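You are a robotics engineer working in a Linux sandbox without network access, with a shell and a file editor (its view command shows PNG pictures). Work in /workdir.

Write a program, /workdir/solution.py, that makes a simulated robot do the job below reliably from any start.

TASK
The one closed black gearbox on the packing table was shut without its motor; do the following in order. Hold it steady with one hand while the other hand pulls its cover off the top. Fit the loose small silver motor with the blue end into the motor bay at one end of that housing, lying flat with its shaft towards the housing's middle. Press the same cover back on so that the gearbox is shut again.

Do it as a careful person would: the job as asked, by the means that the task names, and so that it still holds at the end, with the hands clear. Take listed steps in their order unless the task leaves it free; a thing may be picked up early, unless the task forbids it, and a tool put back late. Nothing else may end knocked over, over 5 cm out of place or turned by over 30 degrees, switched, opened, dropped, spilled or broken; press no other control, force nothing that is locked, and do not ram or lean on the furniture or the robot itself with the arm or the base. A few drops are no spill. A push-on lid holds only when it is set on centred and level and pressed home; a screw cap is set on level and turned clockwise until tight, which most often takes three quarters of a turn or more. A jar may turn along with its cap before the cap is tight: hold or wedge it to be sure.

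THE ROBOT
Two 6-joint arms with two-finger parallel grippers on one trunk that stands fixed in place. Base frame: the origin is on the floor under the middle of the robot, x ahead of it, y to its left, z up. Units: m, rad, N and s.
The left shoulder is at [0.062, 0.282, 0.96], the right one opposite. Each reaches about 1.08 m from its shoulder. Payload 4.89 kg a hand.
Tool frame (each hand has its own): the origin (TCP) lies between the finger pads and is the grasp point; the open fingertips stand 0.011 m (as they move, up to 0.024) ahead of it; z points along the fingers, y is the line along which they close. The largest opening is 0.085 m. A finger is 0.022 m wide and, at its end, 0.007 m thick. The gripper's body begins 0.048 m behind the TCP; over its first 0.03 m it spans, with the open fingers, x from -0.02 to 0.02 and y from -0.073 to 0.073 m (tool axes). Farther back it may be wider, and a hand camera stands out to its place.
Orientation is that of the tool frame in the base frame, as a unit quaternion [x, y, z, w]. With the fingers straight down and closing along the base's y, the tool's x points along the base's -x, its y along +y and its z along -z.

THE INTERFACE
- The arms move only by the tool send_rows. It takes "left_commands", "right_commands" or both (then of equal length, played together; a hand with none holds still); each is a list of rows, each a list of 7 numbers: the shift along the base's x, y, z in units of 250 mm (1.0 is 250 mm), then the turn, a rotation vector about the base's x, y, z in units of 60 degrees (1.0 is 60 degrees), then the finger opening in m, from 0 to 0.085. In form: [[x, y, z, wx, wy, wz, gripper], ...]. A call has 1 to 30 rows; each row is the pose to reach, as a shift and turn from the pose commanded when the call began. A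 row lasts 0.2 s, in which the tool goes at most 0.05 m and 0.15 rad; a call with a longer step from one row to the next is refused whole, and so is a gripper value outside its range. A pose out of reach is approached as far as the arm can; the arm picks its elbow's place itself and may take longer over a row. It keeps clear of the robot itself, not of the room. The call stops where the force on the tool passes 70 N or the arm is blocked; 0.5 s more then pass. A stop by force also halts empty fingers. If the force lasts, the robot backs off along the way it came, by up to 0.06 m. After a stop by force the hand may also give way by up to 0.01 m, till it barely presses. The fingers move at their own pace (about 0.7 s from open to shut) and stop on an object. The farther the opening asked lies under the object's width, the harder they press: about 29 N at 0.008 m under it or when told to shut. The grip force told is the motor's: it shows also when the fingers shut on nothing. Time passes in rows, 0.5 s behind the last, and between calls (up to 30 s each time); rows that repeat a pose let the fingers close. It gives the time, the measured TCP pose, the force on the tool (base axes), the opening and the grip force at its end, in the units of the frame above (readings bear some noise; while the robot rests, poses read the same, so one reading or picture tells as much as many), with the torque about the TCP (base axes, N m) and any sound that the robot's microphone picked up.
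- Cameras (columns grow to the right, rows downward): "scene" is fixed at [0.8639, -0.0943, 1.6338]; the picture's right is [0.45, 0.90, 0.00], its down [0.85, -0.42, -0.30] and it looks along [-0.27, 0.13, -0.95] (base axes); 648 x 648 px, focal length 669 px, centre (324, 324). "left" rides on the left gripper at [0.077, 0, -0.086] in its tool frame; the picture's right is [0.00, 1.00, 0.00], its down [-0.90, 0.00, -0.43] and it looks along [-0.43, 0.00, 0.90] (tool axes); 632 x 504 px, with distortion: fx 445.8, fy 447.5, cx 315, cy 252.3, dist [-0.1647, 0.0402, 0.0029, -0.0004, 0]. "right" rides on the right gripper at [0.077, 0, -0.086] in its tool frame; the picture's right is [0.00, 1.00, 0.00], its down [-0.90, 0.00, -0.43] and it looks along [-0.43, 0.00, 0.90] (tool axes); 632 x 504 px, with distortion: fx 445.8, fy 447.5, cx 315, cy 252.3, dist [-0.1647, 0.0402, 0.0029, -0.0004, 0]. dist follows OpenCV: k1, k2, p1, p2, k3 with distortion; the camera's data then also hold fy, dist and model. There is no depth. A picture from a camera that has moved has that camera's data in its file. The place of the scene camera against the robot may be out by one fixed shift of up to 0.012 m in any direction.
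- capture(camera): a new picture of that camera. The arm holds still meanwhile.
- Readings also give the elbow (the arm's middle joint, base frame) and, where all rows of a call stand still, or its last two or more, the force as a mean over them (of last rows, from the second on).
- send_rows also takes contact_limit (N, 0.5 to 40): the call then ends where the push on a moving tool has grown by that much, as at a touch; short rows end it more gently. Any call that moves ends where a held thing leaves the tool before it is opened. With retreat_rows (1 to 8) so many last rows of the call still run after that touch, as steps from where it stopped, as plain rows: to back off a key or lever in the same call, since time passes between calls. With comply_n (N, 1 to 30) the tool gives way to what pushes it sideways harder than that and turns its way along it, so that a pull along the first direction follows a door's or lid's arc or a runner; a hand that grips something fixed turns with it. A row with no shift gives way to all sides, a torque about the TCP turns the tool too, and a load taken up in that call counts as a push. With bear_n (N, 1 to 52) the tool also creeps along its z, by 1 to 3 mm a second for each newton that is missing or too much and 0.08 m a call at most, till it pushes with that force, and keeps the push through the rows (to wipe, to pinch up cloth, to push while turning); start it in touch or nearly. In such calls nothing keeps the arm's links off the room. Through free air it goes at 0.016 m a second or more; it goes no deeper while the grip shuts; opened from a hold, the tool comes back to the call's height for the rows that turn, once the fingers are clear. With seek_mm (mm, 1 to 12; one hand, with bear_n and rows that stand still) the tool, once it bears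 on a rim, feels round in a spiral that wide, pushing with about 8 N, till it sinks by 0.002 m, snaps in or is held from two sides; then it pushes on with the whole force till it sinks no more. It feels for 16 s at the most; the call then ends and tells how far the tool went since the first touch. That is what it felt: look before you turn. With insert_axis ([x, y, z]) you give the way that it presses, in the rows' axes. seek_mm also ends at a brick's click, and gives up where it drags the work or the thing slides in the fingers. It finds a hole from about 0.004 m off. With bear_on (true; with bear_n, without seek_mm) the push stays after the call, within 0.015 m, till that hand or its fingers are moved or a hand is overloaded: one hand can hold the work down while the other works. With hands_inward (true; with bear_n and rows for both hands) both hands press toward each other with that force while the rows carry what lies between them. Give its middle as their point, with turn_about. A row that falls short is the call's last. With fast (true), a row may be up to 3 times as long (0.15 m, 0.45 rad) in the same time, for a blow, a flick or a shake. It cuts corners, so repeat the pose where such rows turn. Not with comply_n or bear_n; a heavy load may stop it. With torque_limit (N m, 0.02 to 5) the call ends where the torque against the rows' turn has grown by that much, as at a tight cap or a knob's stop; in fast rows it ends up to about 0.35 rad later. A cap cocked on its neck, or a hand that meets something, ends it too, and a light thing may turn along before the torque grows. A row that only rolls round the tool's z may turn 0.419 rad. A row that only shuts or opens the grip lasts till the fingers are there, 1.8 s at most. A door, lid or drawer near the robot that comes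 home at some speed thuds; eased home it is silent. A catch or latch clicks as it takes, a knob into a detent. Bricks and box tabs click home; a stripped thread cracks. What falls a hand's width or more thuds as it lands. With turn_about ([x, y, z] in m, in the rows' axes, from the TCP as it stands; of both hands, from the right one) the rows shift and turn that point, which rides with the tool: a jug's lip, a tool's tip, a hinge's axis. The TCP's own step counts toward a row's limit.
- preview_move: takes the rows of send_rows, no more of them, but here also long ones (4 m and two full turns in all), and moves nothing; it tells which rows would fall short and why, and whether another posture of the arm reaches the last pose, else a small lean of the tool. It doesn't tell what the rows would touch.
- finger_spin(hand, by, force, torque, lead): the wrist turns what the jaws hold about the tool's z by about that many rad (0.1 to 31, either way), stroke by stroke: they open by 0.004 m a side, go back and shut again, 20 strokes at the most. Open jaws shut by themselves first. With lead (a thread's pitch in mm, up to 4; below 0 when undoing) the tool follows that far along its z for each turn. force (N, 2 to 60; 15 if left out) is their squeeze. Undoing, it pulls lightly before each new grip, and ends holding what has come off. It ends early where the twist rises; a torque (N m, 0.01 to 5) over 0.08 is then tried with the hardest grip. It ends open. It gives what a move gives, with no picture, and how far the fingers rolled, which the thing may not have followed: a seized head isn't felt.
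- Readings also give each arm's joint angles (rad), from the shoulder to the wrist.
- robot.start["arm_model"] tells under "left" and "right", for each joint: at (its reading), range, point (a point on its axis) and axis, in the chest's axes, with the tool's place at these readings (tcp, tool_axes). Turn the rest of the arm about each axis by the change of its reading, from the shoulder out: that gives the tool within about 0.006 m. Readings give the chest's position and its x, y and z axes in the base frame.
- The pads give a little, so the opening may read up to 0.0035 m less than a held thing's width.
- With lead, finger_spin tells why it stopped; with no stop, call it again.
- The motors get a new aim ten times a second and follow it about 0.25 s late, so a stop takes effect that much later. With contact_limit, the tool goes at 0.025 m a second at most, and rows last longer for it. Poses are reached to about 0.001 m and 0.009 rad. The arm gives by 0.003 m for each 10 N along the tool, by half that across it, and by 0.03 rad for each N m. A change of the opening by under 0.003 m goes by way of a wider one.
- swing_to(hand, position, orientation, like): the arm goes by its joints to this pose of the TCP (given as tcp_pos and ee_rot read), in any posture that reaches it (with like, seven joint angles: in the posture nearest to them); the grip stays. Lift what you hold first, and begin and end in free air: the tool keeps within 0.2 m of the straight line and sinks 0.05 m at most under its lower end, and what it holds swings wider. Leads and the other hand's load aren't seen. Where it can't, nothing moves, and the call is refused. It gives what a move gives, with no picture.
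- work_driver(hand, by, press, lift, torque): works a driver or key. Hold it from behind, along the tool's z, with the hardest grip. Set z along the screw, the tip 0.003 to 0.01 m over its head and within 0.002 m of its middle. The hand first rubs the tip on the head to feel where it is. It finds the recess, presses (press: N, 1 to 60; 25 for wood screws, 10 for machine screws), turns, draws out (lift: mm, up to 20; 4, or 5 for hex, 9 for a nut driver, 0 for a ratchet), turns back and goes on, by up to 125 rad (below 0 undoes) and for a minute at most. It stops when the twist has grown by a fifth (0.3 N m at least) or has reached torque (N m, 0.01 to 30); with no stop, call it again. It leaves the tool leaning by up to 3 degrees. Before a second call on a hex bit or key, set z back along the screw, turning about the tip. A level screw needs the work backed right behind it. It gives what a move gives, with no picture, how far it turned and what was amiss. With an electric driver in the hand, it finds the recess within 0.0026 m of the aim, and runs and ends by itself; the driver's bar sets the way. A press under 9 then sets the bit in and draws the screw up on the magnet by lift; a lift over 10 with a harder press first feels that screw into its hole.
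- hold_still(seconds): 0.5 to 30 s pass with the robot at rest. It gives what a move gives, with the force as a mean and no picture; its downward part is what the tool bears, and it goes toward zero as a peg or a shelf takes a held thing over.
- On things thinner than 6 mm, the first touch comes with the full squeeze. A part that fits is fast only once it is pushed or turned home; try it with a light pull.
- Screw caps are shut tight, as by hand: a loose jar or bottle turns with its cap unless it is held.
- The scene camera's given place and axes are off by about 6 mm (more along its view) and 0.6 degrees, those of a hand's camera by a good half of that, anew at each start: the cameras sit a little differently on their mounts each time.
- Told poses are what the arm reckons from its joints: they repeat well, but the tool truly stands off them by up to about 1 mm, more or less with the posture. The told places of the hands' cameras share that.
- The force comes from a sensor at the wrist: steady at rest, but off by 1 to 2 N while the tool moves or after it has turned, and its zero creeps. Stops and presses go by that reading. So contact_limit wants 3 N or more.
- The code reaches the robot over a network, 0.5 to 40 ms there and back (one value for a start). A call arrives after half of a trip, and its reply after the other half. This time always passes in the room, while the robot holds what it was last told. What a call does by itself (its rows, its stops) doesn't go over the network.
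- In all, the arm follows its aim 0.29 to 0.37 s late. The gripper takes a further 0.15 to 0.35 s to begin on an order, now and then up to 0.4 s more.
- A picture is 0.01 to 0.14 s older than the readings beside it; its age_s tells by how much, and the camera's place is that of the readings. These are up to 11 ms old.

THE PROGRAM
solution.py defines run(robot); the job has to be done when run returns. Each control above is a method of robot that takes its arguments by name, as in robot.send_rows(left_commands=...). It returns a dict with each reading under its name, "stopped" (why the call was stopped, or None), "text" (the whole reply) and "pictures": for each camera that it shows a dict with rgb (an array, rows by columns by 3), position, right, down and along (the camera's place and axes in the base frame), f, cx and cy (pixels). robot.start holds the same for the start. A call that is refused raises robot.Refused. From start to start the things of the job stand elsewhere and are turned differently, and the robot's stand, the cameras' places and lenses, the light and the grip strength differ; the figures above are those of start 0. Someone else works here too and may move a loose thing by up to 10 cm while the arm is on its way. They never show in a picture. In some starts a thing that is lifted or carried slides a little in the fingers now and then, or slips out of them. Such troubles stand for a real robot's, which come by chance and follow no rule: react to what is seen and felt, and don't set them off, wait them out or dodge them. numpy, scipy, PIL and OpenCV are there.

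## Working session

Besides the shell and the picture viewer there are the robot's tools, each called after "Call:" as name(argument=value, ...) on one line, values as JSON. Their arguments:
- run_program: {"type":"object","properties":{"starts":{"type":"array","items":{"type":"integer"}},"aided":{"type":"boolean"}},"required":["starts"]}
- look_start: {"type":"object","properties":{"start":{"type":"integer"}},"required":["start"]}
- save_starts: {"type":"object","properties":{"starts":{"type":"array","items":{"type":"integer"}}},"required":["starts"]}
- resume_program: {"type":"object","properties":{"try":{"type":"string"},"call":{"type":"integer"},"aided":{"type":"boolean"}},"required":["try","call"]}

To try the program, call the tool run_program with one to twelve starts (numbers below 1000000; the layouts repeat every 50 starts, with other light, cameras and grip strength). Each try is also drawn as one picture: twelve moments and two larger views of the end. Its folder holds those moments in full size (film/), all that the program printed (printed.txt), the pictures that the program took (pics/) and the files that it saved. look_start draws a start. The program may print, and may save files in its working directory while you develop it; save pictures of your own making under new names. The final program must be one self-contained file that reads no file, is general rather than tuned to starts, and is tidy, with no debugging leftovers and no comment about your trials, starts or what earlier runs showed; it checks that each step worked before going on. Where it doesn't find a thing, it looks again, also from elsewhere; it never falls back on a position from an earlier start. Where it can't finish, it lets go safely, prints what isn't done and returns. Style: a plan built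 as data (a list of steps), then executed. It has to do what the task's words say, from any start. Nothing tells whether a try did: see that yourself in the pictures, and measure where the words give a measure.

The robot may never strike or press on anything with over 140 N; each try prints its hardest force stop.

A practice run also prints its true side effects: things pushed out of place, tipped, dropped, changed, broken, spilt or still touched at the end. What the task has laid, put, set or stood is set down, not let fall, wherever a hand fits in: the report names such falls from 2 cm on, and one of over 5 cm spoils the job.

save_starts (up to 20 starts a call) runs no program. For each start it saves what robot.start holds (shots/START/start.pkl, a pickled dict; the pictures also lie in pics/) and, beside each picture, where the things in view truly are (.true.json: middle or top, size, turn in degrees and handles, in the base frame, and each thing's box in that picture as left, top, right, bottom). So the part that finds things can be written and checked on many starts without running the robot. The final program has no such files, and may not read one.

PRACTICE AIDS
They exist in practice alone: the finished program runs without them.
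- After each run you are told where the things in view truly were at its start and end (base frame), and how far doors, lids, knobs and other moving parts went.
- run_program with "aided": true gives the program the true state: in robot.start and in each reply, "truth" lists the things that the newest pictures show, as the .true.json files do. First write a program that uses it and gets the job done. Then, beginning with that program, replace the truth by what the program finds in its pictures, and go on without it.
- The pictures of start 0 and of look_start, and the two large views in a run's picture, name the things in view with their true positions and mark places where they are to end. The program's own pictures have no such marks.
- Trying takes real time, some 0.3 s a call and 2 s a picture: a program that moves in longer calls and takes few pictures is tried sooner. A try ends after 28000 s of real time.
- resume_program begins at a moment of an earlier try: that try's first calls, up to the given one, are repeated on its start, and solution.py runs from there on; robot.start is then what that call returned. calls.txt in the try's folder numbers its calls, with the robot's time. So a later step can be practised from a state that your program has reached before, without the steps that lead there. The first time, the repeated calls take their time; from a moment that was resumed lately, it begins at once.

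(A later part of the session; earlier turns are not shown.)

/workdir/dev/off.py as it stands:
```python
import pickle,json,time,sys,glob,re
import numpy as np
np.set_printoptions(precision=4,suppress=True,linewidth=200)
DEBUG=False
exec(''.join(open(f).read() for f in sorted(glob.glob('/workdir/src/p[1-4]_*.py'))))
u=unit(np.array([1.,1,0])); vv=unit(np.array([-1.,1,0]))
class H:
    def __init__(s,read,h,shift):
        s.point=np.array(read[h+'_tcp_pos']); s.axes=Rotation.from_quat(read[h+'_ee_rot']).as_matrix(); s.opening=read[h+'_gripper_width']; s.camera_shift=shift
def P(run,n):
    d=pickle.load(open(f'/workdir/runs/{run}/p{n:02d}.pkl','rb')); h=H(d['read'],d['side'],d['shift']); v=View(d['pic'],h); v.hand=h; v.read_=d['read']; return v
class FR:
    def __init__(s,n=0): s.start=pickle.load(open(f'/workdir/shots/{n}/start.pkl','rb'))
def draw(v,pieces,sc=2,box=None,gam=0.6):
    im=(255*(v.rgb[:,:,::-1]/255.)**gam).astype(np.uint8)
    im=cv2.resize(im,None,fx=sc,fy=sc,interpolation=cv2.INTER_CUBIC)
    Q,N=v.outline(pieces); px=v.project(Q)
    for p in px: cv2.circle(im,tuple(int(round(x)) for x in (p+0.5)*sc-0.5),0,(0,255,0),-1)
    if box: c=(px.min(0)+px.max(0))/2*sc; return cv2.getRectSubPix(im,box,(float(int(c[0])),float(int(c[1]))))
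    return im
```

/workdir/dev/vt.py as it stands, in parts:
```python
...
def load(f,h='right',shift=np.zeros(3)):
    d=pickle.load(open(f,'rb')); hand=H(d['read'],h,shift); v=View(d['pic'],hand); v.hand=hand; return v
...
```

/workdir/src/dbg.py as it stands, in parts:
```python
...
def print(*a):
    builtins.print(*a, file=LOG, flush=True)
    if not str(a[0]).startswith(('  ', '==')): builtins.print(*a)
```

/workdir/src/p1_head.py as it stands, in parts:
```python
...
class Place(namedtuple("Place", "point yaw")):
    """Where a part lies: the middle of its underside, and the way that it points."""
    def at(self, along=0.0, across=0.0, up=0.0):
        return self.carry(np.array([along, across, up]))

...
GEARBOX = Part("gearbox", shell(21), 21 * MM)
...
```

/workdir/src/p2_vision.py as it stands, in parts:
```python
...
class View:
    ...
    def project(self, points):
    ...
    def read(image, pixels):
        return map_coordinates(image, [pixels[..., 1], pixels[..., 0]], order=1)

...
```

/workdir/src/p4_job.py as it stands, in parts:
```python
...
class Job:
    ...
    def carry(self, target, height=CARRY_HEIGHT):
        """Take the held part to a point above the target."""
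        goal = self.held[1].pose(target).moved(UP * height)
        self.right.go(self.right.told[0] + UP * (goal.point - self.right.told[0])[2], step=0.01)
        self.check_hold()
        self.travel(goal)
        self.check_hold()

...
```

Call:
run_program(starts=[0,15,11,29,22,27,36,24], aided=true)

```text
start 0: the program ran to its end; ended at 264 s after 175 calls; force stops 0; side effects: none; picture: runs/021_start0/film.png
truly, at the start (base frame, m): closed gearbox middle [0.745, 0.033, 0.765], turned 45.0 degrees; toy motor middle [0.909, 0.096, 0.768], turned 128.0 degrees; motor bay top [0.718, 0.005, 0.762], turned 45.0 degrees; top left spares cabinet drawer middle [0.896, 0.253, 1.008], slid to 0.0 (shut 0.0, open 0.125); second left spares cabinet drawer middle [0.896, 0.253, 0.935], slid to 0.0 (shut 0.0, open 0.125); third left spares cabinet drawer middle [0.896, 0.253, 0.862], slid to 0.0 (shut 0.0, open 0.125); top second spares cabinet drawer middle [0.965, 0.185, 1.008], slid to 0.0 (shut 0.0, open 0.125); second second spares cabinet drawer middle [0.965, 0.185, 0.935], slid to 0.0 (shut 0.0, open 0.125); bottom left spares cabinet drawer middle [0.896, 0.253, 0.789], slid to 0.0 (shut 0.0, open 0.125); gearbox cover middle [0.745, 0.033, 0.776], turned 45.0 degrees; third second spares cabinet drawer middle [0.965, 0.185, 0.862], slid to 0.0 (shut 0.0, open 0.125); top third spares cabinet drawer middle [1.033, 0.116, 1.008], slid to 0.0 (shut 0.0, open 0.125); bottom second spares cabinet drawer middle [0.965, 0.185, 0.789], slid to 0.0 (shut 0.0, open 0.125); second third spares cabinet drawer middle [1.033, 0.116, 0.935], slid to 0.0 (shut 0.0, open 0.125)
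truly, at the end (base frame, m): closed gearbox middle [0.744, 0.031, 0.765], turned 45.0 degrees; toy motor middle [0.718, 0.004, 0.77], turned 45.0 degrees; motor bay top [0.717, 0.003, 0.762], turned 45.0 degrees; gearbox cover middle [0.744, 0.031, 0.776], turned 45.0 degrees; second second spares cabinet drawer middle [0.965, 0.185, 0.935], slid to 0.0 (shut 0.0, open 0.125); second left spares cabinet drawer middle [0.896, 0.253, 0.935], slid to 0.0 (shut 0.0, open 0.125); third second spares cabinet drawer middle [0.965, 0.185, 0.862], slid to 0.0 (shut 0.0, open 0.125); third left spares cabinet drawer middle [0.896, 0.253, 0.862], slid to 0.0 (shut 0.0, open 0.125); top second spares cabinet drawer middle [0.965, 0.185, 1.008], slid to 0.0 (shut 0.0, open 0.125); top left spares cabinet drawer middle [0.896, 0.253, 1.008], slid to 0.0 (shut 0.0, open 0.125); bottom second spares cabinet drawer middle [0.965, 0.185, 0.789], slid to 0.0 (shut 0.0, open 0.125); bottom left spares cabinet drawer middle [0.896, 0.253, 0.789], slid to 0.0 (shut 0.0, open 0.125); second third spares cabinet drawer middle [1.033, 0.116, 0.935], slid to 0.0 (shut 0.0, open 0.125); third third spares cabinet drawer middle [1.033, 0.116, 0.862], slid to 0.0 (shut 0.0, open 0.125); top third spares cabinet drawer middle [1.033, 0.116, 1.008], slid to 0.0 (shut 0.0, open 0.125); bottom third spares cabinet drawer middle [1.033, 0.116, 0.789], slid to 0.0 (shut 0.0, open 0.125)
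truly, parts that move: top left spares cabinet drawer slides from 0 (shut) to 125 (open) mm: 0 at the start, 0 to 0 on the way, 0 at the end; second left spares cabinet drawer slides from 0 (shut) to 125 (open) mm: 0 at the start, 0 to 0 on the way, 0 at the end; third left spares cabinet drawer slides from 0 (shut) to 125 (open) mm: 0 at the start, 0 to 0 on the way, 0 at the end; top second spares cabinet drawer slides from 0 (shut) to 125 (open) mm: 0 at the start, 0 to 0 on the way, 0 at the end; second second spares cabinet drawer slides from 0 (shut) to 125 (open) mm: 0 at the start, 0 to 0 on the way, 0 at the end; bottom left spares cabinet drawer slides from 0 (shut) to 125 (open) mm: 0 at the start, 0 to 0 on the way, 0 at the end; third second spares cabinet drawer slides from 0 (shut) to 125 (open) mm: 0 at the start, 0 to 0 on the way, 0 at the end; top third spares cabinet drawer slides from 0 (shut) to 125 (open) mm: 0 at the start, 0 to 0 on the way, 0 at the end
The motor is fitted and the gearbox is shut.

start 15: the program ran to its end; ended at 261 s after 167 calls; force stops 0; side effects: none; picture: runs/021_start15/film.png
truly, at the start (base frame, m): closed gearbox middle [0.711, -0.003, 0.765], turned 45.0 degrees; toy motor middle [0.604, 0.263, 0.768], turned -130.0 degrees; motor bay top [0.683, -0.031, 0.762], turned 45.0 degrees; top left spares cabinet drawer middle [0.896, 0.183, 1.008], slid to 0.0 (shut 0.0, open 0.125); second left spares cabinet drawer middle [0.896, 0.183, 0.935], slid to 0.0 (shut 0.0, open 0.125); third left spares cabinet drawer middle [0.896, 0.183, 0.862], slid to 0.0 (shut 0.0, open 0.125); gearbox cover middle [0.711, -0.003, 0.776], turned 45.0 degrees; bottom left spares cabinet drawer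 middle [0.896, 0.183, 0.789], slid to 0.0 (shut 0.0, open 0.125); top second spares cabinet drawer middle [0.965, 0.115, 1.008], slid to 0.0 (shut 0.0, open 0.125); second second spares cabinet drawer middle [0.965, 0.115, 0.935], slid to 0.0 (shut 0.0, open 0.125); third second spares cabinet drawer middle [0.965, 0.115, 0.862], slid to 0.0 (shut 0.0, open 0.125)
truly, at the end (base frame, m): closed gearbox middle [0.709, -0.003, 0.765], turned 45.0 degrees; toy motor middle [0.683, -0.03, 0.77], turned 45.0 degrees; motor bay top [0.682, -0.03, 0.762], turned 45.0 degrees; gearbox cover middle [0.709, -0.003, 0.776], turned 45.0 degrees; second left spares cabinet drawer middle [0.896, 0.183, 0.935], slid to 0.0 (shut 0.0, open 0.125); third left spares cabinet drawer middle [0.896, 0.183, 0.862], slid to 0.0 (shut 0.0, open 0.125); top left spares cabinet drawer middle [0.896, 0.183, 1.008], slid to 0.0 (shut 0.0, open 0.125); second second spares cabinet drawer middle [0.965, 0.115, 0.935], slid to 0.0 (shut 0.0, open 0.125); third second spares cabinet drawer middle [0.965, 0.115, 0.862], slid to 0.0 (shut 0.0, open 0.125); bottom left spares cabinet drawer middle [0.896, 0.183, 0.789], slid to 0.0 (shut 0.0, open 0.125); top second spares cabinet drawer middle [0.965, 0.115, 1.008], slid to 0.0 (shut 0.0, open 0.125); bottom second spares cabinet drawer middle [0.965, 0.115, 0.789], slid to 0.0 (shut 0.0, open 0.125); second third spares cabinet drawer middle [1.033, 0.046, 0.935], slid to 0.0 (shut 0.0, open 0.125); third third spares cabinet drawer middle [1.033, 0.046, 0.862], slid to 0.0 (shut 0.0, open 0.125); top third spares cabinet drawer middle [1.033, 0.046, 1.008], slid to 0.0 (shut 0.0, open 0.125); bottom third spares cabinet drawer middle [1.033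, 0.046, 0.789], slid to 0.0 (shut 0.0, open 0.125)
truly, parts that move: top left spares cabinet drawer slides from 0 (shut) to 125 (open) mm: 0 at the start, 0 to 0 on the way, 0 at the end; second left spares cabinet drawer slides from 0 (shut) to 125 (open) mm: 0 at the start, 0 to 0 on the way, 0 at the end; third left spares cabinet drawer slides from 0 (shut) to 125 (open) mm: 0 at the start, 0 to 0 on the way, 0 at the end; bottom left spares cabinet drawer slides from 0 (shut) to 125 (open) mm: 0 at the start, 0 to 0 on the way, 0 at the end; top second spares cabinet drawer slides from 0 (shut) to 125 (open) mm: 0 at the start, 0 to 0 on the way, 0 at the end; second second spares cabinet drawer slides from 0 (shut) to 125 (open) mm: 0 at the start, 0 to 0 on the way, 0 at the end; third second spares cabinet drawer slides from 0 (shut) to 125 (open) mm: 0 at the start, 0 to 0 on the way, 0 at the end; bottom second spares cabinet drawer slides from 0 (shut) to 125 (open) mm: 0 at the start, 0 to 0 on the way, 0 at the end
The motor is fitted and the gearbox is shut.

start 11: the program ran to its end; ended at 275 s after 169 calls; force stops 0; side effects: none; picture: runs/021_start11/film.png
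truly, at the start (base frame, m): closed gearbox middle [0.693, -0.057, 0.765], turned 45.0 degrees; toy motor middle [0.791, 0.056, 0.768], turned -129.0 degrees; motor bay top [0.666, -0.084, 0.762], turned 45.0 degrees; gearbox cover middle [0.693, -0.057, 0.776], turned 45.0 degrees; top left spares cabinet drawer middle [0.861, 0.147, 1.008], slid to 0.0 (shut 0.0, open 0.125); second left spares cabinet drawer middle [0.861, 0.147, 0.935], slid to 0.0 (shut 0.0, open 0.125); third left spares cabinet drawer middle [0.861, 0.147, 0.862], slid to 0.0 (shut 0.0, open 0.125); top second spares cabinet drawer middle [0.929, 0.079, 1.008], slid to 0.0 (shut 0.0, open 0.125); second second spares cabinet drawer middle [0.929, 0.079, 0.935], slid to 0.0 (shut 0.0, open 0.125); bottom left spares cabinet drawer middle [0.861, 0.147, 0.789], slid to 0.0 (shut 0.0, open 0.125); third second spares cabinet drawer middle [0.929, 0.079, 0.862], slid to 0.0 (shut 0.0, open 0.125)
truly, at the end (base frame, m): closed gearbox middle [0.694, -0.058, 0.765], turned 45.0 degrees; toy motor middle [0.667, -0.084, 0.77], turned 45.0 degrees; motor bay top [0.667, -0.085, 0.762], turned 45.0 degrees; gearbox cover middle [0.694, -0.058, 0.776], turned 45.0 degrees; second left spares cabinet drawer middle [0.861, 0.147, 0.935], slid to 0.0 (shut 0.0, open 0.125); third left spares cabinet drawer middle [0.861, 0.147, 0.862], slid to 0.0 (shut 0.0, open 0.125); second second spares cabinet drawer middle [0.929, 0.079, 0.935], slid to 0.0 (shut 0.0, open 0.125); third second spares cabinet drawer middle [0.929, 0.079, 0.862], slid to 0.0 (shut 0.0, open 0.125); top left spares cabinet drawer middle [0.861, 0.147, 1.008], slid to 0.0 (shut 0.0, open 0.125); top second spares cabinet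 drawer middle [0.929, 0.079, 1.008], slid to 0.0 (shut 0.0, open 0.125); bottom left spares cabinet drawer middle [0.861, 0.147, 0.789], slid to 0.0 (shut 0.0, open 0.125); bottom second spares cabinet drawer middle [0.929, 0.079, 0.789], slid to 0.0 (shut 0.0, open 0.125); second third spares cabinet drawer middle [0.998, 0.01, 0.935], slid to 0.0 (shut 0.0, open 0.125); bottom right spares cabinet drawer middle [1.067, -0.058, 0.789], slid to 0.0 (shut 0.0, open 0.125)
truly, parts that move: top left spares cabinet drawer slides from 0 (shut) to 125 (open) mm: 0 at the start, 0 to 0 on the way, 0 at the end; second left spares cabinet drawer slides from 0 (shut) to 125 (open) mm: 0 at the start, 0 to 0 on the way, 0 at the end; third left spares cabinet drawer slides from 0 (shut) to 125 (open) mm: 0 at the start, 0 to 0 on the way, 0 at the end; top second spares cabinet drawer slides from 0 (shut) to 125 (open) mm: 0 at the start, 0 to 0 on the way, 0 at the end; second second spares cabinet drawer slides from 0 (shut) to 125 (open) mm: 0 at the start, 0 to 0 on the way, 0 at the end; bottom left spares cabinet drawer slides from 0 (shut) to 125 (open) mm: 0 at the start, 0 to 0 on the way, 0 at the end; third second spares cabinet drawer slides from 0 (shut) to 125 (open) mm: 0 at the start, 0 to 0 on the way, 0 at the end; bottom second spares cabinet drawer slides from 0 (shut) to 125 (open) mm: 0 at the start, 0 to 0 on the way, 0 at the end
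The motor is fitted and the gearbox is shut.

start 29: the program ran to its end; ended at 252 s after 167 calls; force stops 0; side effects: none; picture: runs/021_start29/film.png
truly, at the start (base frame, m): closed gearbox middle [0.684, 0.023, 0.765], turned 45.0 degrees; toy motor middle [0.576, 0.166, 0.768], turned 27.0 degrees; motor bay top [0.656, -0.004, 0.762], turned 45.0 degrees; bottom left spares cabinet drawer middle [0.861, 0.218, 0.789], slid to 0.0 (shut 0.0, open 0.125); gearbox cover middle [0.684, 0.023, 0.776], turned 45.0 degrees
truly, at the end (base frame, m): closed gearbox middle [0.681, 0.025, 0.765], turned 45.0 degrees; toy motor middle [0.655, -0.002, 0.77], turned 45.0 degrees; motor bay top [0.654, -0.003, 0.762], turned 45.0 degrees; gearbox cover middle [0.681, 0.025, 0.776], turned 45.0 degrees; second left spares cabinet drawer middle [0.861, 0.218, 0.935], slid to 0.0 (shut 0.0, open 0.125); third left spares cabinet drawer middle [0.861, 0.218, 0.862], slid to 0.0 (shut 0.0, open 0.125); second second spares cabinet drawer middle [0.929, 0.149, 0.935], slid to 0.0 (shut 0.0, open 0.125); top left spares cabinet drawer middle [0.861, 0.218, 1.008], slid to 0.0 (shut 0.0, open 0.125); third second spares cabinet drawer middle [0.929, 0.149, 0.862], slid to 0.0 (shut 0.0, open 0.125); top second spares cabinet drawer middle [0.929, 0.149, 1.008], slid to 0.0 (shut 0.0, open 0.125); bottom left spares cabinet drawer middle [0.861, 0.218, 0.789], slid to 0.0 (shut 0.0, open 0.125); bottom second spares cabinet drawer middle [0.929, 0.149, 0.789], slid to 0.0 (shut 0.0, open 0.125); second third spares cabinet drawer middle [0.998, 0.081, 0.935], slid to 0.0 (shut 0.0, open 0.125); third third spares cabinet drawer middle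 [0.998, 0.081, 0.862], slid to 0.0 (shut 0.0, open 0.125); bottom third spares cabinet drawer middle [0.998, 0.081, 0.789], slid to 0.0 (shut 0.0, open 0.125); third right spares cabinet drawer middle [1.067, 0.012, 0.862], slid to 0.0 (shut 0.0, open 0.125)
truly, parts that move: bottom left spares cabinet drawer slides from 0 (shut) to 125 (open) mm: 0 at the start, 0 to 0 on the way, 0 at the end; top left spares cabinet drawer slides from 0 (shut) to 125 (open) mm: 0 at the start, 0 to 0 on the way, 0 at the end; second left spares cabinet drawer slides from 0 (shut) to 125 (open) mm: 0 at the start, 0 to 0 on the way, 0 at the end; top second spares cabinet drawer slides from 0 (shut) to 125 (open) mm: 0 at the start, 0 to 0 on the way, 0 at the end; third left spares cabinet drawer slides from 0 (shut) to 125 (open) mm: 0 at the start, 0 to 0 on the way, 0 at the end; second second spares cabinet drawer slides from 0 (shut) to 125 (open) mm: 0 at the start, 0 to 0 on the way, 0 at the end; third second spares cabinet drawer slides from 0 (shut) to 125 (open) mm: 0 at the start, 0 to 0 on the way, 0 at the end; bottom second spares cabinet drawer slides from 0 (shut) to 125 (open) mm: 0 at the start, 0 to 0 on the way, 0 at the end
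The motor is fitted and the gearbox is shut.

start 22: the program ran to its end; ended at 268 s after 177 calls; force stops 0; side effects: none; picture: runs/021_start22/film.png
truly, at the start (base frame, m): closed gearbox middle [0.837, -0.2, 0.765], turned 45.0 degrees; toy motor middle [0.885, -0.048, 0.768], turned -45.0 degrees; motor bay top [0.809, -0.227, 0.762], turned 45.0 degrees; gearbox cover middle [0.837, -0.2, 0.776], turned 45.0 degrees; top left spares cabinet drawer middle [0.896, 0.112, 1.008], slid to 0.0 (shut 0.0, open 0.125); second left spares cabinet drawer middle [0.896, 0.112, 0.935], slid to 0.0 (shut 0.0, open 0.125); third left spares cabinet drawer middle [0.896, 0.112, 0.862], slid to 0.0 (shut 0.0, open 0.125); top second spares cabinet drawer middle [0.965, 0.044, 1.008], slid to 0.0 (shut 0.0, open 0.125); second second spares cabinet drawer middle [0.965, 0.044, 0.935], slid to 0.0 (shut 0.0, open 0.125); bottom left spares cabinet drawer middle [0.896, 0.112, 0.789], slid to 0.0 (shut 0.0, open 0.125)
truly, at the end (base frame, m): closed gearbox middle [0.835, -0.199, 0.765], turned 45.0 degrees; motor bay top [0.808, -0.227, 0.762], turned 45.0 degrees; gearbox cover middle [0.835, -0.199, 0.776], turned 46.0 degrees; second third spares cabinet drawer middle [1.033, -0.025, 0.935], slid to 0.0 (shut 0.0, open 0.125); toothed rack middle [1.005, -0.054, 0.775], turned -29.0 degrees; third third spares cabinet drawer middle [1.033, -0.025, 0.862], slid to 0.0 (shut 0.0, open 0.125); second second spares cabinet drawer middle [0.965, 0.044, 0.935], slid to 0.0 (shut 0.0, open 0.125); third second spares cabinet drawer middle [0.965, 0.044, 0.862], slid to 0.0 (shut 0.0, open 0.125); top second spares cabinet drawer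 middle [0.965, 0.044, 1.008], slid to 0.0 (shut 0.0, open 0.125); third right spares cabinet drawer middle [1.102, -0.093, 0.862], slid to 0.0 (shut 0.0, open 0.125); bottom third spares cabinet drawer middle [1.033, -0.025, 0.789], slid to 0.0 (shut 0.0, open 0.125); toothed rack middle [1.033, -0.031, 0.775], turned -52.0 degrees; bottom second spares cabinet drawer middle [0.965, 0.044, 0.789], slid to 0.0 (shut 0.0, open 0.125); bottom right spares cabinet drawer middle [1.102, -0.093, 0.789], slid to 0.0 (shut 0.0, open 0.125); second left spares cabinet drawer middle [0.896, 0.112, 0.935], slid to 0.0 (shut 0.0, open 0.125); third left spares cabinet drawer middle [0.896, 0.112, 0.862], slid to 0.0 (shut 0.0, open 0.125)
truly, parts that move: top left spares cabinet drawer slides from 0 (shut) to 125 (open) mm: 0 at the start, 0 to 0 on the way, 0 at the end; second left spares cabinet drawer slides from 0 (shut) to 125 (open) mm: 0 at the start, 0 to 0 on the way, 0 at the end; third left spares cabinet drawer slides from 0 (shut) to 125 (open) mm: 0 at the start, 0 to 0 on the way, 0 at the end; top second spares cabinet drawer slides from 0 (shut) to 125 (open) mm: 0 at the start, 0 to 0 on the way, 0 at the end; second second spares cabinet drawer slides from 0 (shut) to 125 (open) mm: 0 at the start, 0 to 0 on the way, 0 at the end; bottom left spares cabinet drawer slides from 0 (shut) to 125 (open) mm: 0 at the start, 0 to 0 on the way, 0 at the end; third second spares cabinet drawer slides from 0 (shut) to 125 (open) mm: 0 at the start, 0 to 0 on the way, 0 at the end; bottom second spares cabinet drawer slides from 0 (shut) to 125 (open) mm: 0 at the start, 0 to 0 on the way, 0 at the end
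The motor is fitted and the gearbox is shut.

start 27: the program ran to its end; ended at 258 s after 165 calls; force stops 0; side effects: none; picture: runs/021_start27/film.png
truly, at the start (base frame, m): closed gearbox middle [0.768, -0.08, 0.765], turned 45.0 degrees; toy motor middle [0.806, 0.02, 0.768], turned 86.0 degrees; motor bay top [0.741, -0.108, 0.762], turned 45.0 degrees; second left spares cabinet drawer middle [0.861, 0.148, 0.935], slid to 0.0 (shut 0.0, open 0.125); gearbox cover middle [0.768, -0.08, 0.776], turned 45.0 degrees; third left spares cabinet drawer middle [0.861, 0.148, 0.862], slid to 0.0 (shut 0.0, open 0.125); top second spares cabinet drawer middle [0.929, 0.079, 1.008], slid to 0.0 (shut 0.0, open 0.125); second second spares cabinet drawer middle [0.929, 0.079, 0.935], slid to 0.0 (shut 0.0, open 0.125); bottom left spares cabinet drawer middle [0.861, 0.148, 0.789], slid to 0.0 (shut 0.0, open 0.125)
truly, at the end (base frame, m): closed gearbox middle [0.768, -0.082, 0.765], turned 45.0 degrees; toy motor middle [0.741, -0.108, 0.77], turned 46.0 degrees; motor bay top [0.741, -0.109, 0.762], turned 45.0 degrees; gearbox cover middle [0.768, -0.082, 0.776], turned 45.0 degrees; second second spares cabinet drawer middle [0.929, 0.079, 0.935], slid to 0.0 (shut 0.0, open 0.125); third second spares cabinet drawer middle [0.929, 0.079, 0.862], slid to 0.0 (shut 0.0, open 0.125); top second spares cabinet drawer middle [0.929, 0.079, 1.008], slid to 0.0 (shut 0.0, open 0.125); second left spares cabinet drawer middle [0.861, 0.148, 0.935], slid to 0.0 (shut 0.0, open 0.125); second third spares cabinet drawer middle [0.998, 0.011, 0.935], slid to 0.0 (shut 0.0, open 0.125); third left spares cabinet drawer middle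 [0.861, 0.148, 0.862], slid to 0.0 (shut 0.0, open 0.125); third third spares cabinet drawer middle [0.998, 0.011, 0.862], slid to 0.0 (shut 0.0, open 0.125); bottom second spares cabinet drawer middle [0.929, 0.079, 0.789], slid to 0.0 (shut 0.0, open 0.125); top left spares cabinet drawer middle [0.861, 0.148, 1.008], slid to 0.0 (shut 0.0, open 0.125); bottom left spares cabinet drawer middle [0.861, 0.148, 0.789], slid to 0.0 (shut 0.0, open 0.125); bottom third spares cabinet drawer middle [0.998, 0.011, 0.789], slid to 0.0 (shut 0.0, open 0.125); toothed rack middle [0.997, 0.004, 0.775], turned -52.0 degrees
truly, parts that move: second left spares cabinet drawer slides from 0 (shut) to 125 (open) mm: 0 at the start, 0 to 0 on the way, 0 at the end; third left spares cabinet drawer slides from 0 (shut) to 125 (open) mm: 0 at the start, 0 to 0 on the way, 0 at the end; top second spares cabinet drawer slides from 0 (shut) to 125 (open) mm: 0 at the start, 0 to 0 on the way, 0 at the end; second second spares cabinet drawer slides from 0 (shut) to 125 (open) mm: 0 at the start, 0 to 0 on the way, 0 at the end; bottom left spares cabinet drawer slides from 0 (shut) to 125 (open) mm: 0 at the start, 0 to 0 on the way, 0 at the end; top left spares cabinet drawer slides from 0 (shut) to 125 (open) mm: 0 at the start, 0 to 0 on the way, 0 at the end; third second spares cabinet drawer slides from 0 (shut) to 125 (open) mm: 0 at the start, 0 to 0 on the way, 0 at the end; bottom second spares cabinet drawer slides from 0 (shut) to 125 (open) mm: 0 at the start, 0 to 0 on the way, 0 at the end
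The motor is fitted and the gearbox is shut.

start 36: the program ran to its end; ended at 274 s after 170 calls; force stops 0; side effects: none; picture: runs/021_start36/film.png
truly, at the start (base frame, m): closed gearbox middle [0.698, 0.009, 0.765], turned 45.0 degrees; toy motor middle [0.555, 0.22, 0.768], turned -126.0 degrees; motor bay top [0.67, -0.018, 0.762], turned 45.0 degrees; top left spares cabinet drawer middle [0.861, 0.218, 1.008], slid to 0.0 (shut 0.0, open 0.125); second left spares cabinet drawer middle [0.861, 0.218, 0.935], slid to 0.0 (shut 0.0, open 0.125); third left spares cabinet drawer middle [0.861, 0.218, 0.862], slid to 0.0 (shut 0.0, open 0.125); gearbox cover middle [0.698, 0.009, 0.776], turned 45.0 degrees; top second spares cabinet drawer middle [0.929, 0.149, 1.008], slid to 0.0 (shut 0.0, open 0.125); bottom left spares cabinet drawer middle [0.861, 0.218, 0.789], slid to 0.0 (shut 0.0, open 0.125); second second spares cabinet drawer middle [0.929, 0.149, 0.935], slid to 0.0 (shut 0.0, open 0.125); third second spares cabinet drawer middle [0.929, 0.149, 0.862], slid to 0.0 (shut 0.0, open 0.125)
truly, at the end (base frame, m): closed gearbox middle [0.698, 0.011, 0.765], turned 45.0 degrees; toy motor middle [0.672, -0.016, 0.77], turned 45.0 degrees; motor bay top [0.671, -0.017, 0.762], turned 45.0 degrees; gearbox cover middle [0.698, 0.011, 0.776], turned 45.0 degrees; second left spares cabinet drawer middle [0.861, 0.218, 0.935], slid to 0.0 (shut 0.0, open 0.125); third left spares cabinet drawer middle [0.861, 0.218, 0.862], slid to 0.0 (shut 0.0, open 0.125); second second spares cabinet drawer middle [0.929, 0.149, 0.935], slid to 0.0 (shut 0.0, open 0.125); third second spares cabinet drawer middle [0.929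, 0.149, 0.862], slid to 0.0 (shut 0.0, open 0.125); top left spares cabinet drawer middle [0.861, 0.218, 1.008], slid to 0.0 (shut 0.0, open 0.125); top second spares cabinet drawer middle [0.929, 0.149, 1.008], slid to 0.0 (shut 0.0, open 0.125); bottom left spares cabinet drawer middle [0.861, 0.218, 0.789], slid to 0.0 (shut 0.0, open 0.125); bottom second spares cabinet drawer middle [0.929, 0.149, 0.789], slid to 0.0 (shut 0.0, open 0.125); second third spares cabinet drawer middle [0.998, 0.081, 0.935], slid to 0.0 (shut 0.0, open 0.125); third third spares cabinet drawer middle [0.998, 0.081, 0.862], slid to 0.0 (shut 0.0, open 0.125); bottom third spares cabinet drawer middle [0.998, 0.081, 0.789], slid to 0.0 (shut 0.0, open 0.125); third right spares cabinet drawer middle [1.067, 0.012, 0.862], slid to 0.0 (shut 0.0, open 0.125)
truly, parts that move: top left spares cabinet drawer slides from 0 (shut) to 125 (open) mm: 0 at the start, 0 to 0 on the way, 0 at the end; second left spares cabinet drawer slides from 0 (shut) to 125 (open) mm: 0 at the start, 0 to 0 on the way, 0 at the end; third left spares cabinet drawer slides from 0 (shut) to 125 (open) mm: 0 at the start, 0 to 0 on the way, 0 at the end; top second spares cabinet drawer slides from 0 (shut) to 125 (open) mm: 0 at the start, 0 to 0 on the way, 0 at the end; bottom left spares cabinet drawer slides from 0 (shut) to 125 (open) mm: 0 at the start, 0 to 0 on the way, 0 at the end; second second spares cabinet drawer slides from 0 (shut) to 125 (open) mm: 0 at the start, 0 to 0 on the way, 0 at the end; third second spares cabinet drawer slides from 0 (shut) to 125 (open) mm: 0 at the start, 0 to 0 on the way, 0 at the end; bottom second spares cabinet drawer slides from 0 (shut) to 125 (open) mm: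 0 at the start, 0 to 0 on the way, 0 at the end
The motor is fitted and the gearbox is shut.

start 24: the program ran to its end; ended at 254 s after 159 calls; force stops 0; side effects: none; picture: runs/021_start24/film.png
truly, at the start (base frame, m): closed gearbox middle [0.736, -0.112, 0.765], turned 45.0 degrees; toy motor middle [0.64, -0.048, 0.768], turned 86.0 degrees; motor bay top [0.709, -0.14, 0.762], turned 45.0 degrees; top left spares cabinet drawer middle [0.896, 0.183, 1.008], slid to 0.0 (shut 0.0, open 0.125); second left spares cabinet drawer middle [0.896, 0.183, 0.935], slid to 0.0 (shut 0.0, open 0.125); third left spares cabinet drawer middle [0.896, 0.183, 0.862], slid to 0.0 (shut 0.0, open 0.125); bottom left spares cabinet drawer middle [0.896, 0.183, 0.789], slid to 0.0 (shut 0.0, open 0.125); second second spares cabinet drawer middle [0.965, 0.115, 0.935], slid to 0.0 (shut 0.0, open 0.125); third second spares cabinet drawer middle [0.965, 0.115, 0.862], slid to 0.0 (shut 0.0, open 0.125); bottom second spares cabinet drawer middle [0.965, 0.115, 0.789], slid to 0.0 (shut 0.0, open 0.125); third third spares cabinet drawer middle [1.033, 0.046, 0.862], slid to 0.0 (shut 0.0, open 0.125); gearbox cover middle [0.736, -0.112, 0.776], turned 45.0 degrees; bottom third spares cabinet drawer middle [1.033, 0.046, 0.789], slid to 0.0 (shut 0.0, open 0.125)
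truly, at the end (base frame, m): closed gearbox middle [0.734, -0.111, 0.765], turned 45.0 degrees; toy motor middle [0.708, -0.138, 0.77], turned 44.0 degrees; motor bay top [0.707, -0.138, 0.762], turned 45.0 degrees; gearbox cover middle [0.734, -0.111, 0.776], turned 45.0 degrees; second second spares cabinet drawer middle [0.965, 0.115, 0.935], slid to 0.0 (shut 0.0, open 0.125); third second spares cabinet drawer middle [0.965, 0.115, 0.862], slid to 0.0 (shut 0.0, open 0.125); toothed rack middle [1.005, 0.016, 0.775], turned -29.0 degrees; second left spares cabinet drawer middle [0.896, 0.183, 0.935], slid to 0.0 (shut 0.0, open 0.125); third left spares cabinet drawer middle [0.896, 0.183, 0.862], slid to 0.0 (shut 0.0, open 0.125); third third spares cabinet drawer middle [1.033, 0.046, 0.862], slid to 0.0 (shut 0.0, open 0.125); bottom second spares cabinet drawer middle [0.965, 0.115, 0.789], slid to 0.0 (shut 0.0, open 0.125); top left spares cabinet drawer middle [0.896, 0.183, 1.008], slid to 0.0 (shut 0.0, open 0.125); bottom left spares cabinet drawer middle [0.896, 0.183, 0.789], slid to 0.0 (shut 0.0, open 0.125); bottom third spares cabinet drawer middle [1.033, 0.046, 0.789], slid to 0.0 (shut 0.0, open 0.125); bottom right spares cabinet drawer middle [1.102, -0.023, 0.789], slid to 0.0 (shut 0.0, open 0.125)
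truly, parts that move: top left spares cabinet drawer slides from 0 (shut) to 125 (open) mm: 0 at the start, 0 to 0 on the way, 0 at the end; second left spares cabinet drawer slides from 0 (shut) to 125 (open) mm: 0 at the start, 0 to 0 on the way, 0 at the end; third left spares cabinet drawer slides from 0 (shut) to 125 (open) mm: 0 at the start, 0 to 0 on the way, 0 at the end; bottom left spares cabinet drawer slides from 0 (shut) to 125 (open) mm: 0 at the start, 0 to 0 on the way, 0 at the end; second second spares cabinet drawer slides from 0 (shut) to 125 (open) mm: 0 at the start, 0 to 0 on the way, 0 at the end; third second spares cabinet drawer slides from 0 (shut) to 125 (open) mm: 0 at the start, 0 to 0 on the way, 0 at the end; bottom second spares cabinet drawer slides from 0 (shut) to 125 (open) mm: 0 at the start, 0 to 0 on the way, 0 at the end; third third spares cabinet drawer slides from 0 (shut) to 125 (open) mm: 0 at the start, 0 to 0 on the way, 0 at the end
The motor is fitted and the gearbox is shut.
```

```bash
cd /workdir && cat > dev/sum.sh <<'E'
#!/bin/bash
# sum.sh run : short digest of each log
for d in /workdir/runs/$1_start*; do echo "## $(basename $d): $(grep -c picture $d/log.txt) pics; $(grep -h 'rim\|motor top' $d/log.txt | awk '{ if ($1=="rim") printf "rim %.4f ", $2; else printf "top %.4f ", $3}') $(grep -h 'press\b.*\[' $d/log.txt | awk '{printf "p%s ", $2}') $(grep -h tug $d/log.txt | awk '{printf "t%.1f ", $2}') $(grep -c 'grasp' $d/log.txt) grasps"; grep -h '^Could\|^Not\|^Look\|>>' $d/log.txt | grep -v 'CONTACT\|pop\|snap' | cut -c1-200; done
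E
chmod +x dev/sum.sh; dev/sum.sh 021; grep -h 'grasp motor' runs/021*/log.txt; for s in 0 15 11 29 22 27 36 24; do grep -h 'place' runs/021_start$s/log.txt | grep -o 'err \[.*\]' | tr -d '[]' | awk -v s=$s '{d=sqrt($2*$2+$3*$3); if (d>m) m=d} END {print s, m}'; done
```

```text
## 021_start0: 20 pics; rim 0.0111 top 0.0170  p0.0 p1.2  t-0.5 t3.9  6 grasps
## 021_start11: 20 pics; rim 0.0116 top 0.0173  p0.0  t3.6  6 grasps
## 021_start15: 25 pics; rim 0.0110 top 0.0171  p0.0  t5.8  6 grasps
## 021_start22: 20 pics; rim 0.0112 top 0.0169  p0.0  t4.8  6 grasps
## 021_start24: 20 pics; rim 0.0112 top 0.0172  p0.0  t5.6  5 grasps
## 021_start27: 20 pics; rim 0.0111 top 0.0170  p0.0  t5.8  6 grasps
## 021_start29: 21 pics; rim 0.0114 top 0.0170  p0.0  t5.5  6 grasps
## 021_start36: 20 pics; rim 0.0110 top 0.0170  p0.0  t5.7  6 grasps
   grasp motor [-1.396  0.524  0.003  0.002  0.008  0.054] 0.0319 err [ 0.0001 -0.0003 -0.0003]
   grasp motor [0.    0.    0.002 0.006 0.008 0.04 ] 0.0198 err [ 0.     -0.0006 -0.0001]
   grasp motor [-3.142  0.524  0.     0.002  0.008  0.038] 0.0192 err [-0.0005 -0.0002 -0.0004]
   grasp motor [0.    0.    0.002 0.006 0.008 0.04 ] 0.0192 err [ 0.0005 -0.0002  0.0008]
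   grasp motor [-3.142  0.     0.     0.002  0.008  0.038] 0.0192 err [-0.     -0.0005  0.    ]
   grasp motor [0.    0.    0.002 0.006 0.008 0.04 ] 0.0196 err [-0.0004 -0.0003  0.    ]
   grasp motor [1.571 0.524 0.003 0.002 0.008 0.054] 0.032 err [ 0.0006 -0.0002  0.0001]
   grasp motor [0.    0.    0.002 0.006 0.008 0.04 ] 0.0192 err [0.0004 0.0007 0.0003]
   grasp motor [0.    0.    0.002 0.006 0.008 0.04 ] 0.0191 err [0.0001 0.0001 0.0001]
   grasp motor [0.    0.524 0.    0.002 0.008 0.038] 0.0197 err [-0.0006  0.      0.0005]
   grasp motor [0.    0.    0.002 0.006 0.008 0.04 ] 0.0197 err [0.0001 0.0002 0.0006]
   grasp motor [0.    0.    0.    0.002 0.008 0.038] 0.0192 err [-0.0004  0.0003 -0.0001]
   grasp motor [0.    0.    0.002 0.006 0.008 0.04 ] 0.0196 err [ 0.0001 -0.0003 -0.0005]
   grasp motor [0.    0.    0.    0.002 0.008 0.038] 0.0195 err [-0.0003 -0.0004  0.0002]
   grasp motor [0.    0.    0.002 0.006 0.008 0.04 ] 0.0195 err [-0.0003  0.      0.0001]
0 2.92746
15 2.84253
11 2.94279
29 3.10644
22 3.59026
27 4.36005
36 2.61725
24 2.90172
```

```bash
cd /workdir && grep -v 'slide' runs/021_start15/log.txt | cut -c1-170 | sed -n 1,75p; cat runs/021_start15/printed.txt; grep -il 'slip\|slid \|moved\|someone' runs/*/calls.txt runs/*/printed.txt runs/*/log.txt
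```

```text
== find the table 0.0
   picture 1 4.6
== gauge the table 7.0
   picture 2 14.8
   camera [-1.9925 -0.1817 -3.9949] 0.8583333333333333
   >> 21.6 right stopped in row 16 (right hand): CONTACT's lin [0.6182 0.1378 0.7838] 0.0
   height 0.7601
   picture 3 26.7
   edge -5.2994296195919464e-05 45.368832021904886 1.0 -0.2009666912310996
== find the gearbox and the motor 26.7
   picture 4 31.6
   picture 5 34.3
   picture 6 36.8
   cand gearbox [ 0.7096 -0.0021  0.7601] 229.2 like 0.82 0.84 match 0.65 share 1.00 False
   cand gearbox [ 0.6941 -0.0189  0.7601] 402.9 like 0.54 0.59 match 0.41 share 1.00 False
   cand gearbox [0.7147 0.0035 0.7601] 229.7 like 0.53 0.60 match 0.52 share 1.00 False
   cand gearbox [ 0.7096 -0.004   0.7601] 45.5 like 0.72 0.84 match 0.64 share 1.00 False
   cand gearbox [ 0.6939 -0.0188  0.7601] 221.7 like 0.47 0.60 match 0.32 share 1.00 False
   cand gearbox [0.7215 0.0074 0.7601] 219.3 like 0.46 0.56 match 0.37 share 1.00 False
   cand gearbox [ 1.0347 -0.0452  0.7601] 137.5 like 0.51 0.63 match 0.57 share 0.87 False
   cand gearbox [ 1.0156 -0.0257  0.7601] 312.7 like 0.34 0.45 match 0.43 share 0.67 False
   cand gearbox [ 1.0618 -0.0705  0.7601] 315.2 like 0.31 0.35 match 0.30 share 1.00 False
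   picture 7 45.9
   cand gearbox [ 0.7096 -0.0026  0.7601] 229.2 like 0.83 0.84 match 0.64 share 1.00 False
   cand gearbox [0.714  0.0018 0.7601] 45.3 like 0.52 0.60 match 0.46 share 1.00 False
   cand gearbox [ 0.6921 -0.0213  0.7601] 402.7 like 0.52 0.59 match 0.42 share 1.00 False
   picture 8 49.9
   cand gearbox [ 0.7096 -0.0044  0.7601] 45.4 like 0.75 0.84 match 0.64 share 1.00 False
   cand gearbox [0.7193 0.005  0.7601] 219.6 like 0.48 0.58 match 0.39 share 1.00 False
   cand gearbox [ 0.694  -0.0191  0.7601] 221.7 like 0.48 0.60 match 0.30 share 1.00 False
   picture 9 53.7
   cand gearbox [ 1.035  -0.045   0.7601] 137.5 like 0.50 0.62 match 0.58 share 0.87 False
   cand gearbox [0.8756 0.1117 0.7601] 313.4 like 0.49 0.59 match 1.00 share 0.37 True
   cand gearbox [0.8826 0.105  0.7601] 313.5 like 0.38 0.49 match 0.81 share 0.41 True
   picture 10 57.0
   cand gearbox [0.8126 0.2165 0.7601] 455.8 like 0.62 0.64 match 0.41 share 0.93 False
   cand gearbox [ 1.124  -0.0701  0.7601] 213.6 like 0.60 0.63 match 0.44 share 1.00 False
   cand gearbox [ 0.7096 -0.0058  0.7601] 45.1 like 0.60 0.80 match 0.63 share 0.82 False
   picture 11 62.4
   cand gearbox [ 0.7106 -0.0021  0.7601] 45.4 like 0.74 0.87 match 0.97 share 1.00 True
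   place gearbox [ 0.7106 -0.0021  0.7601] 45.4 err [0.3 0.9] 0.4 tilt 0 z 0.765
   cand motor [0.6039 0.2663 0.7601] 230.2 like 1.08 1.09 match 0.91 share 1.00 True
   place motor [0.6039 0.2663 0.7601] 230.2 err [ 1.8 -2.2] 0.2 tilt 0 z 0.768
== ready the holding hand 62.4
== clear the work site 73.0
   picture 12 77.8
   cand motor [0.6047 0.2664 0.7601] 231.7 like 1.07 1.16 match 0.70 share 1.00 True
   place motor [0.6047 0.2664 0.7601] 231.7 err [ 1.3 -1.6] 1.7 tilt 0 z 0.768
   grasp motor [-3.142  0.     0.     0.002  0.008  0.038] 0.0192 err [-0.     -0.0005  0.    ]
   >> 97.6 right stopped in row 6 (right hand): CONTACT's line [0.6771 0.096  0.7857] 0.0192
   picture 13 100.8
   cand motor [0.6763 0.0969 0.7601] 135.5 like 1.14 1.24 match 0.85 share 1.00 True
   place motor [0.6763 0.0969 0.7601] 135.5 err [ 2.6 -0.2] 0.5 tilt 0 z 0.768
== bring the gearbox to the holding hand 100.8
   picture 14 106.6
   cand gearbox [ 0.7094 -0.0026  0.7601] 45.3 like 0.89 0.87 match 0.90 share 1.00 True
   place gearbox [ 0.7094 -0.0026  0.7601] 45.3 err [-0.8  1.4] 0.3 tilt 0 z 0.765
   grasp gearbox [ 0.     0.    -0.01   0.003  0.012  0.05 ] 0.0259 err [ 0.0001 -0.     -0.0002]
   >> 124.3 right stopped in row 6 (right hand): CONTACT's line [0.5761 0.2491 0.7866] 0.0259
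   picture 15 127.5
   cand gearbox [0.5688 0.2572 0.7601] 135.5 like 0.47 0.47 match 0.93 share 0.59 True
   place gearbox [0.5688 0.2572 0.7601] 135.5 err [ 1.  -0.6] 0.5 tilt 0 z 0.765
== hold the housing 127.5
   picture 16 129.2
   measure gearbox 1.0
   place gearbox [0.5691 0.2565 0.7601] 135.6 err [ 0.3 -0.4] 0.6 tilt 0 z 0.765
== pull the cover off 135.9
   picture 17 138.5
   measure gearbox 1.0
   place gearbox [0.5693 0.2563 0.7601] 135.9 err [ 0.  -0.4] -0.1 tilt 0 z 0.766
   grasp cover [0.    0.    0.038 0.012 0.017 0.045] 0.0199 err [-0.     -0.0003  0.0001]
   >> 149.1 right heard: pop [0.5418 0.2829 0.8164] 0.0199
   pull [ 0.3 -0.3  0.7] [-0.1 -0.2 -0.5] 0.0199 0.0199
   picture 18 158.3
   cand cover [0.5592 0.1762 0.7601] 135.9 like 0.76 0.74 match 0.96 share 0.85 True
The motor is fitted and the gearbox is shut.
```

```bash
cd /workdir && cat > /tmp/t.py <<'E'
exec(open('dev/off.py').read())
pl=Place(np.array([0.7106,-0.0028,0.7601]),np.radians(45))
rows=[]
for n in (4,5,11):
    v=P('021_start15',n)
    a=draw(v,[pl.carry(p) for p in GEARBOX.pieces],4,(420,520))
    c=v.project(pl.at(0,0,0.01))
    w=cv2.resize(np.clip(v.wood*170,0,255).astype(np.uint8),None,fx=4,fy=4,interpolation=cv2.INTER_CUBIC)
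    w=cv2.getRectSubPix(w,(420,520),(float(c[0]*4),float(c[1]*4)))
    rows.append(np.vstack([a,cv2.cvtColor(w,cv2.COLOR_GRAY2BGR)]))
cv2.imwrite('/tmp/a.png',np.hstack(rows))
E
python3 /tmp/t.py
```

```text
(no output)
```

View /tmp/a.png

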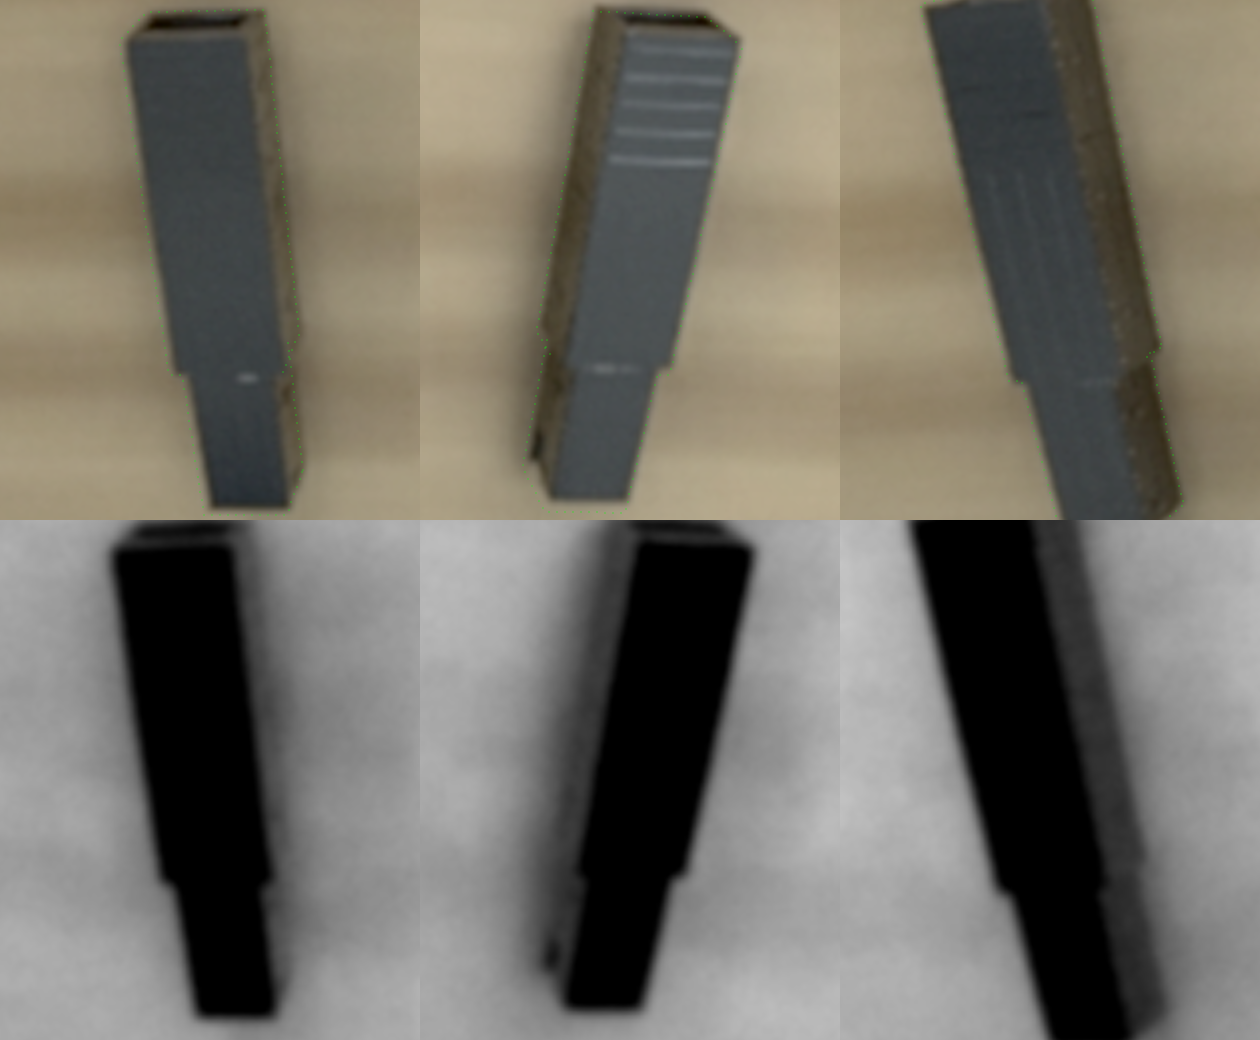

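```bash
cd /workdir && cat dev/vt.py | head -60; ls runs/015_start8 | head -30; nproc; python3 - <<'E'
import pickle
d=pickle.load(open('/workdir/runs/021_start15/p05.pkl','rb'))
print(d['read'].keys()); print(d['read']['truth'][:3])
E
```

```text
import pickle,json,time,sys,glob
import numpy as np
np.set_printoptions(precision=4,suppress=True,linewidth=200)
DEBUG=False
exec(open('/workdir/src/p1_head.py').read()+open('/workdir/src/p2_vision.py').read())
class H:
    def __init__(s,read,h,shift=np.zeros(3)):
        s.point=np.array(read[h+'_tcp_pos']); s.axes=Rotation.from_quat(read[h+'_ee_rot']).as_matrix(); s.opening=read[h+'_gripper_width']; s.camera_shift=shift
def load(f,h='right',shift=np.zeros(3)):
    d=pickle.load(open(f,'rb')); hand=H(d['read'],h,shift); v=View(d['pic'],hand); v.hand=hand; return v
def tplace(t): return Place(np.array([t['centre'][0],t['centre'][1],0.76]),np.radians(t['yaw']))
def truth(s): T=pickle.load(open(f'/workdir/runs/015_start{s}/truth.pkl','rb')); return tplace(T['closed gearbox']),tplace(T['toy motor']).shifted(-.0043)
S=[0,8,11,15,21,28,30,32,59,74,83,86]
def draw(v,pieces,sc=3,box=None,gam=0.6,im=None):
    im=(255*(v.rgb[:,:,::-1]/255.)**gam).astype(np.uint8) if im is None else im
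    im=cv2.resize(im,None,fx=sc,fy=sc,interpolation=cv2.INTER_CUBIC)
    P,N=v.outline(pieces); px=v.project(P)
    for p in px: cv2.circle(im,tuple(int(round(x)) for x in (p+0.5)*sc-0.5),0,(0,255,0),-1)
    if box: c=(px.min(0)+px.max(0))/2*sc; return cv2.getRectSubPix(im,box,(float(int(c[0])),float(int(c[1]))))
    return im
anyw=lambda g:np.ones(g.shape[:-1],bool)
calls.txt
film
film.png
g1.pkl
g2.pkl
m1.pkl
m2.pkl
pics
printed.txt
sl.pkl
solution.py
sr.pkl
truth.pkl
2
dict_keys(['stopped', 'text', 'time', 'left_tcp_pos', 'left_ee_rot', 'left_ft_force', 'left_torque', 'left_gripper_width', 'left_grasp_force', 'left_joint angles', 'left_elbow', 'right_tcp_pos', 'right_ee_rot', 'right_ft_force', 'right_torque', 'right_gripper_width', 'right_grasp_force', 'right_joint angles', 'right_elbow', 'chest position', 'chest axes', 'truth', "right joints allow a turn about the tool's z of", "left joints allow a turn about the tool's z of", 'taken', 'left_mean force', 'right_mean force', 'stopped in row 16 (right hand)'])
[{'name': 'closed gearbox', 'centre': [0.711, -0.003, 0.765], 'size': [0.114, 0.026, 0.011], 'yaw': 45.0, 'tilt': 0, 'foot_top_z': [0.76, 0.771]}, {'name': 'toy motor', 'centre': [0.604, 0.263, 0.768], 'size': [0.032, 0.019, 0.015], 'yaw': -130.0, 'tilt': 0, 'foot_top_z': [0.76, 0.775]}, {'name': 'motor bay', 'top': [0.683, -0.031, 0.762], 'size': [0.035, 0.021], 'yaw': 45.0}]
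```

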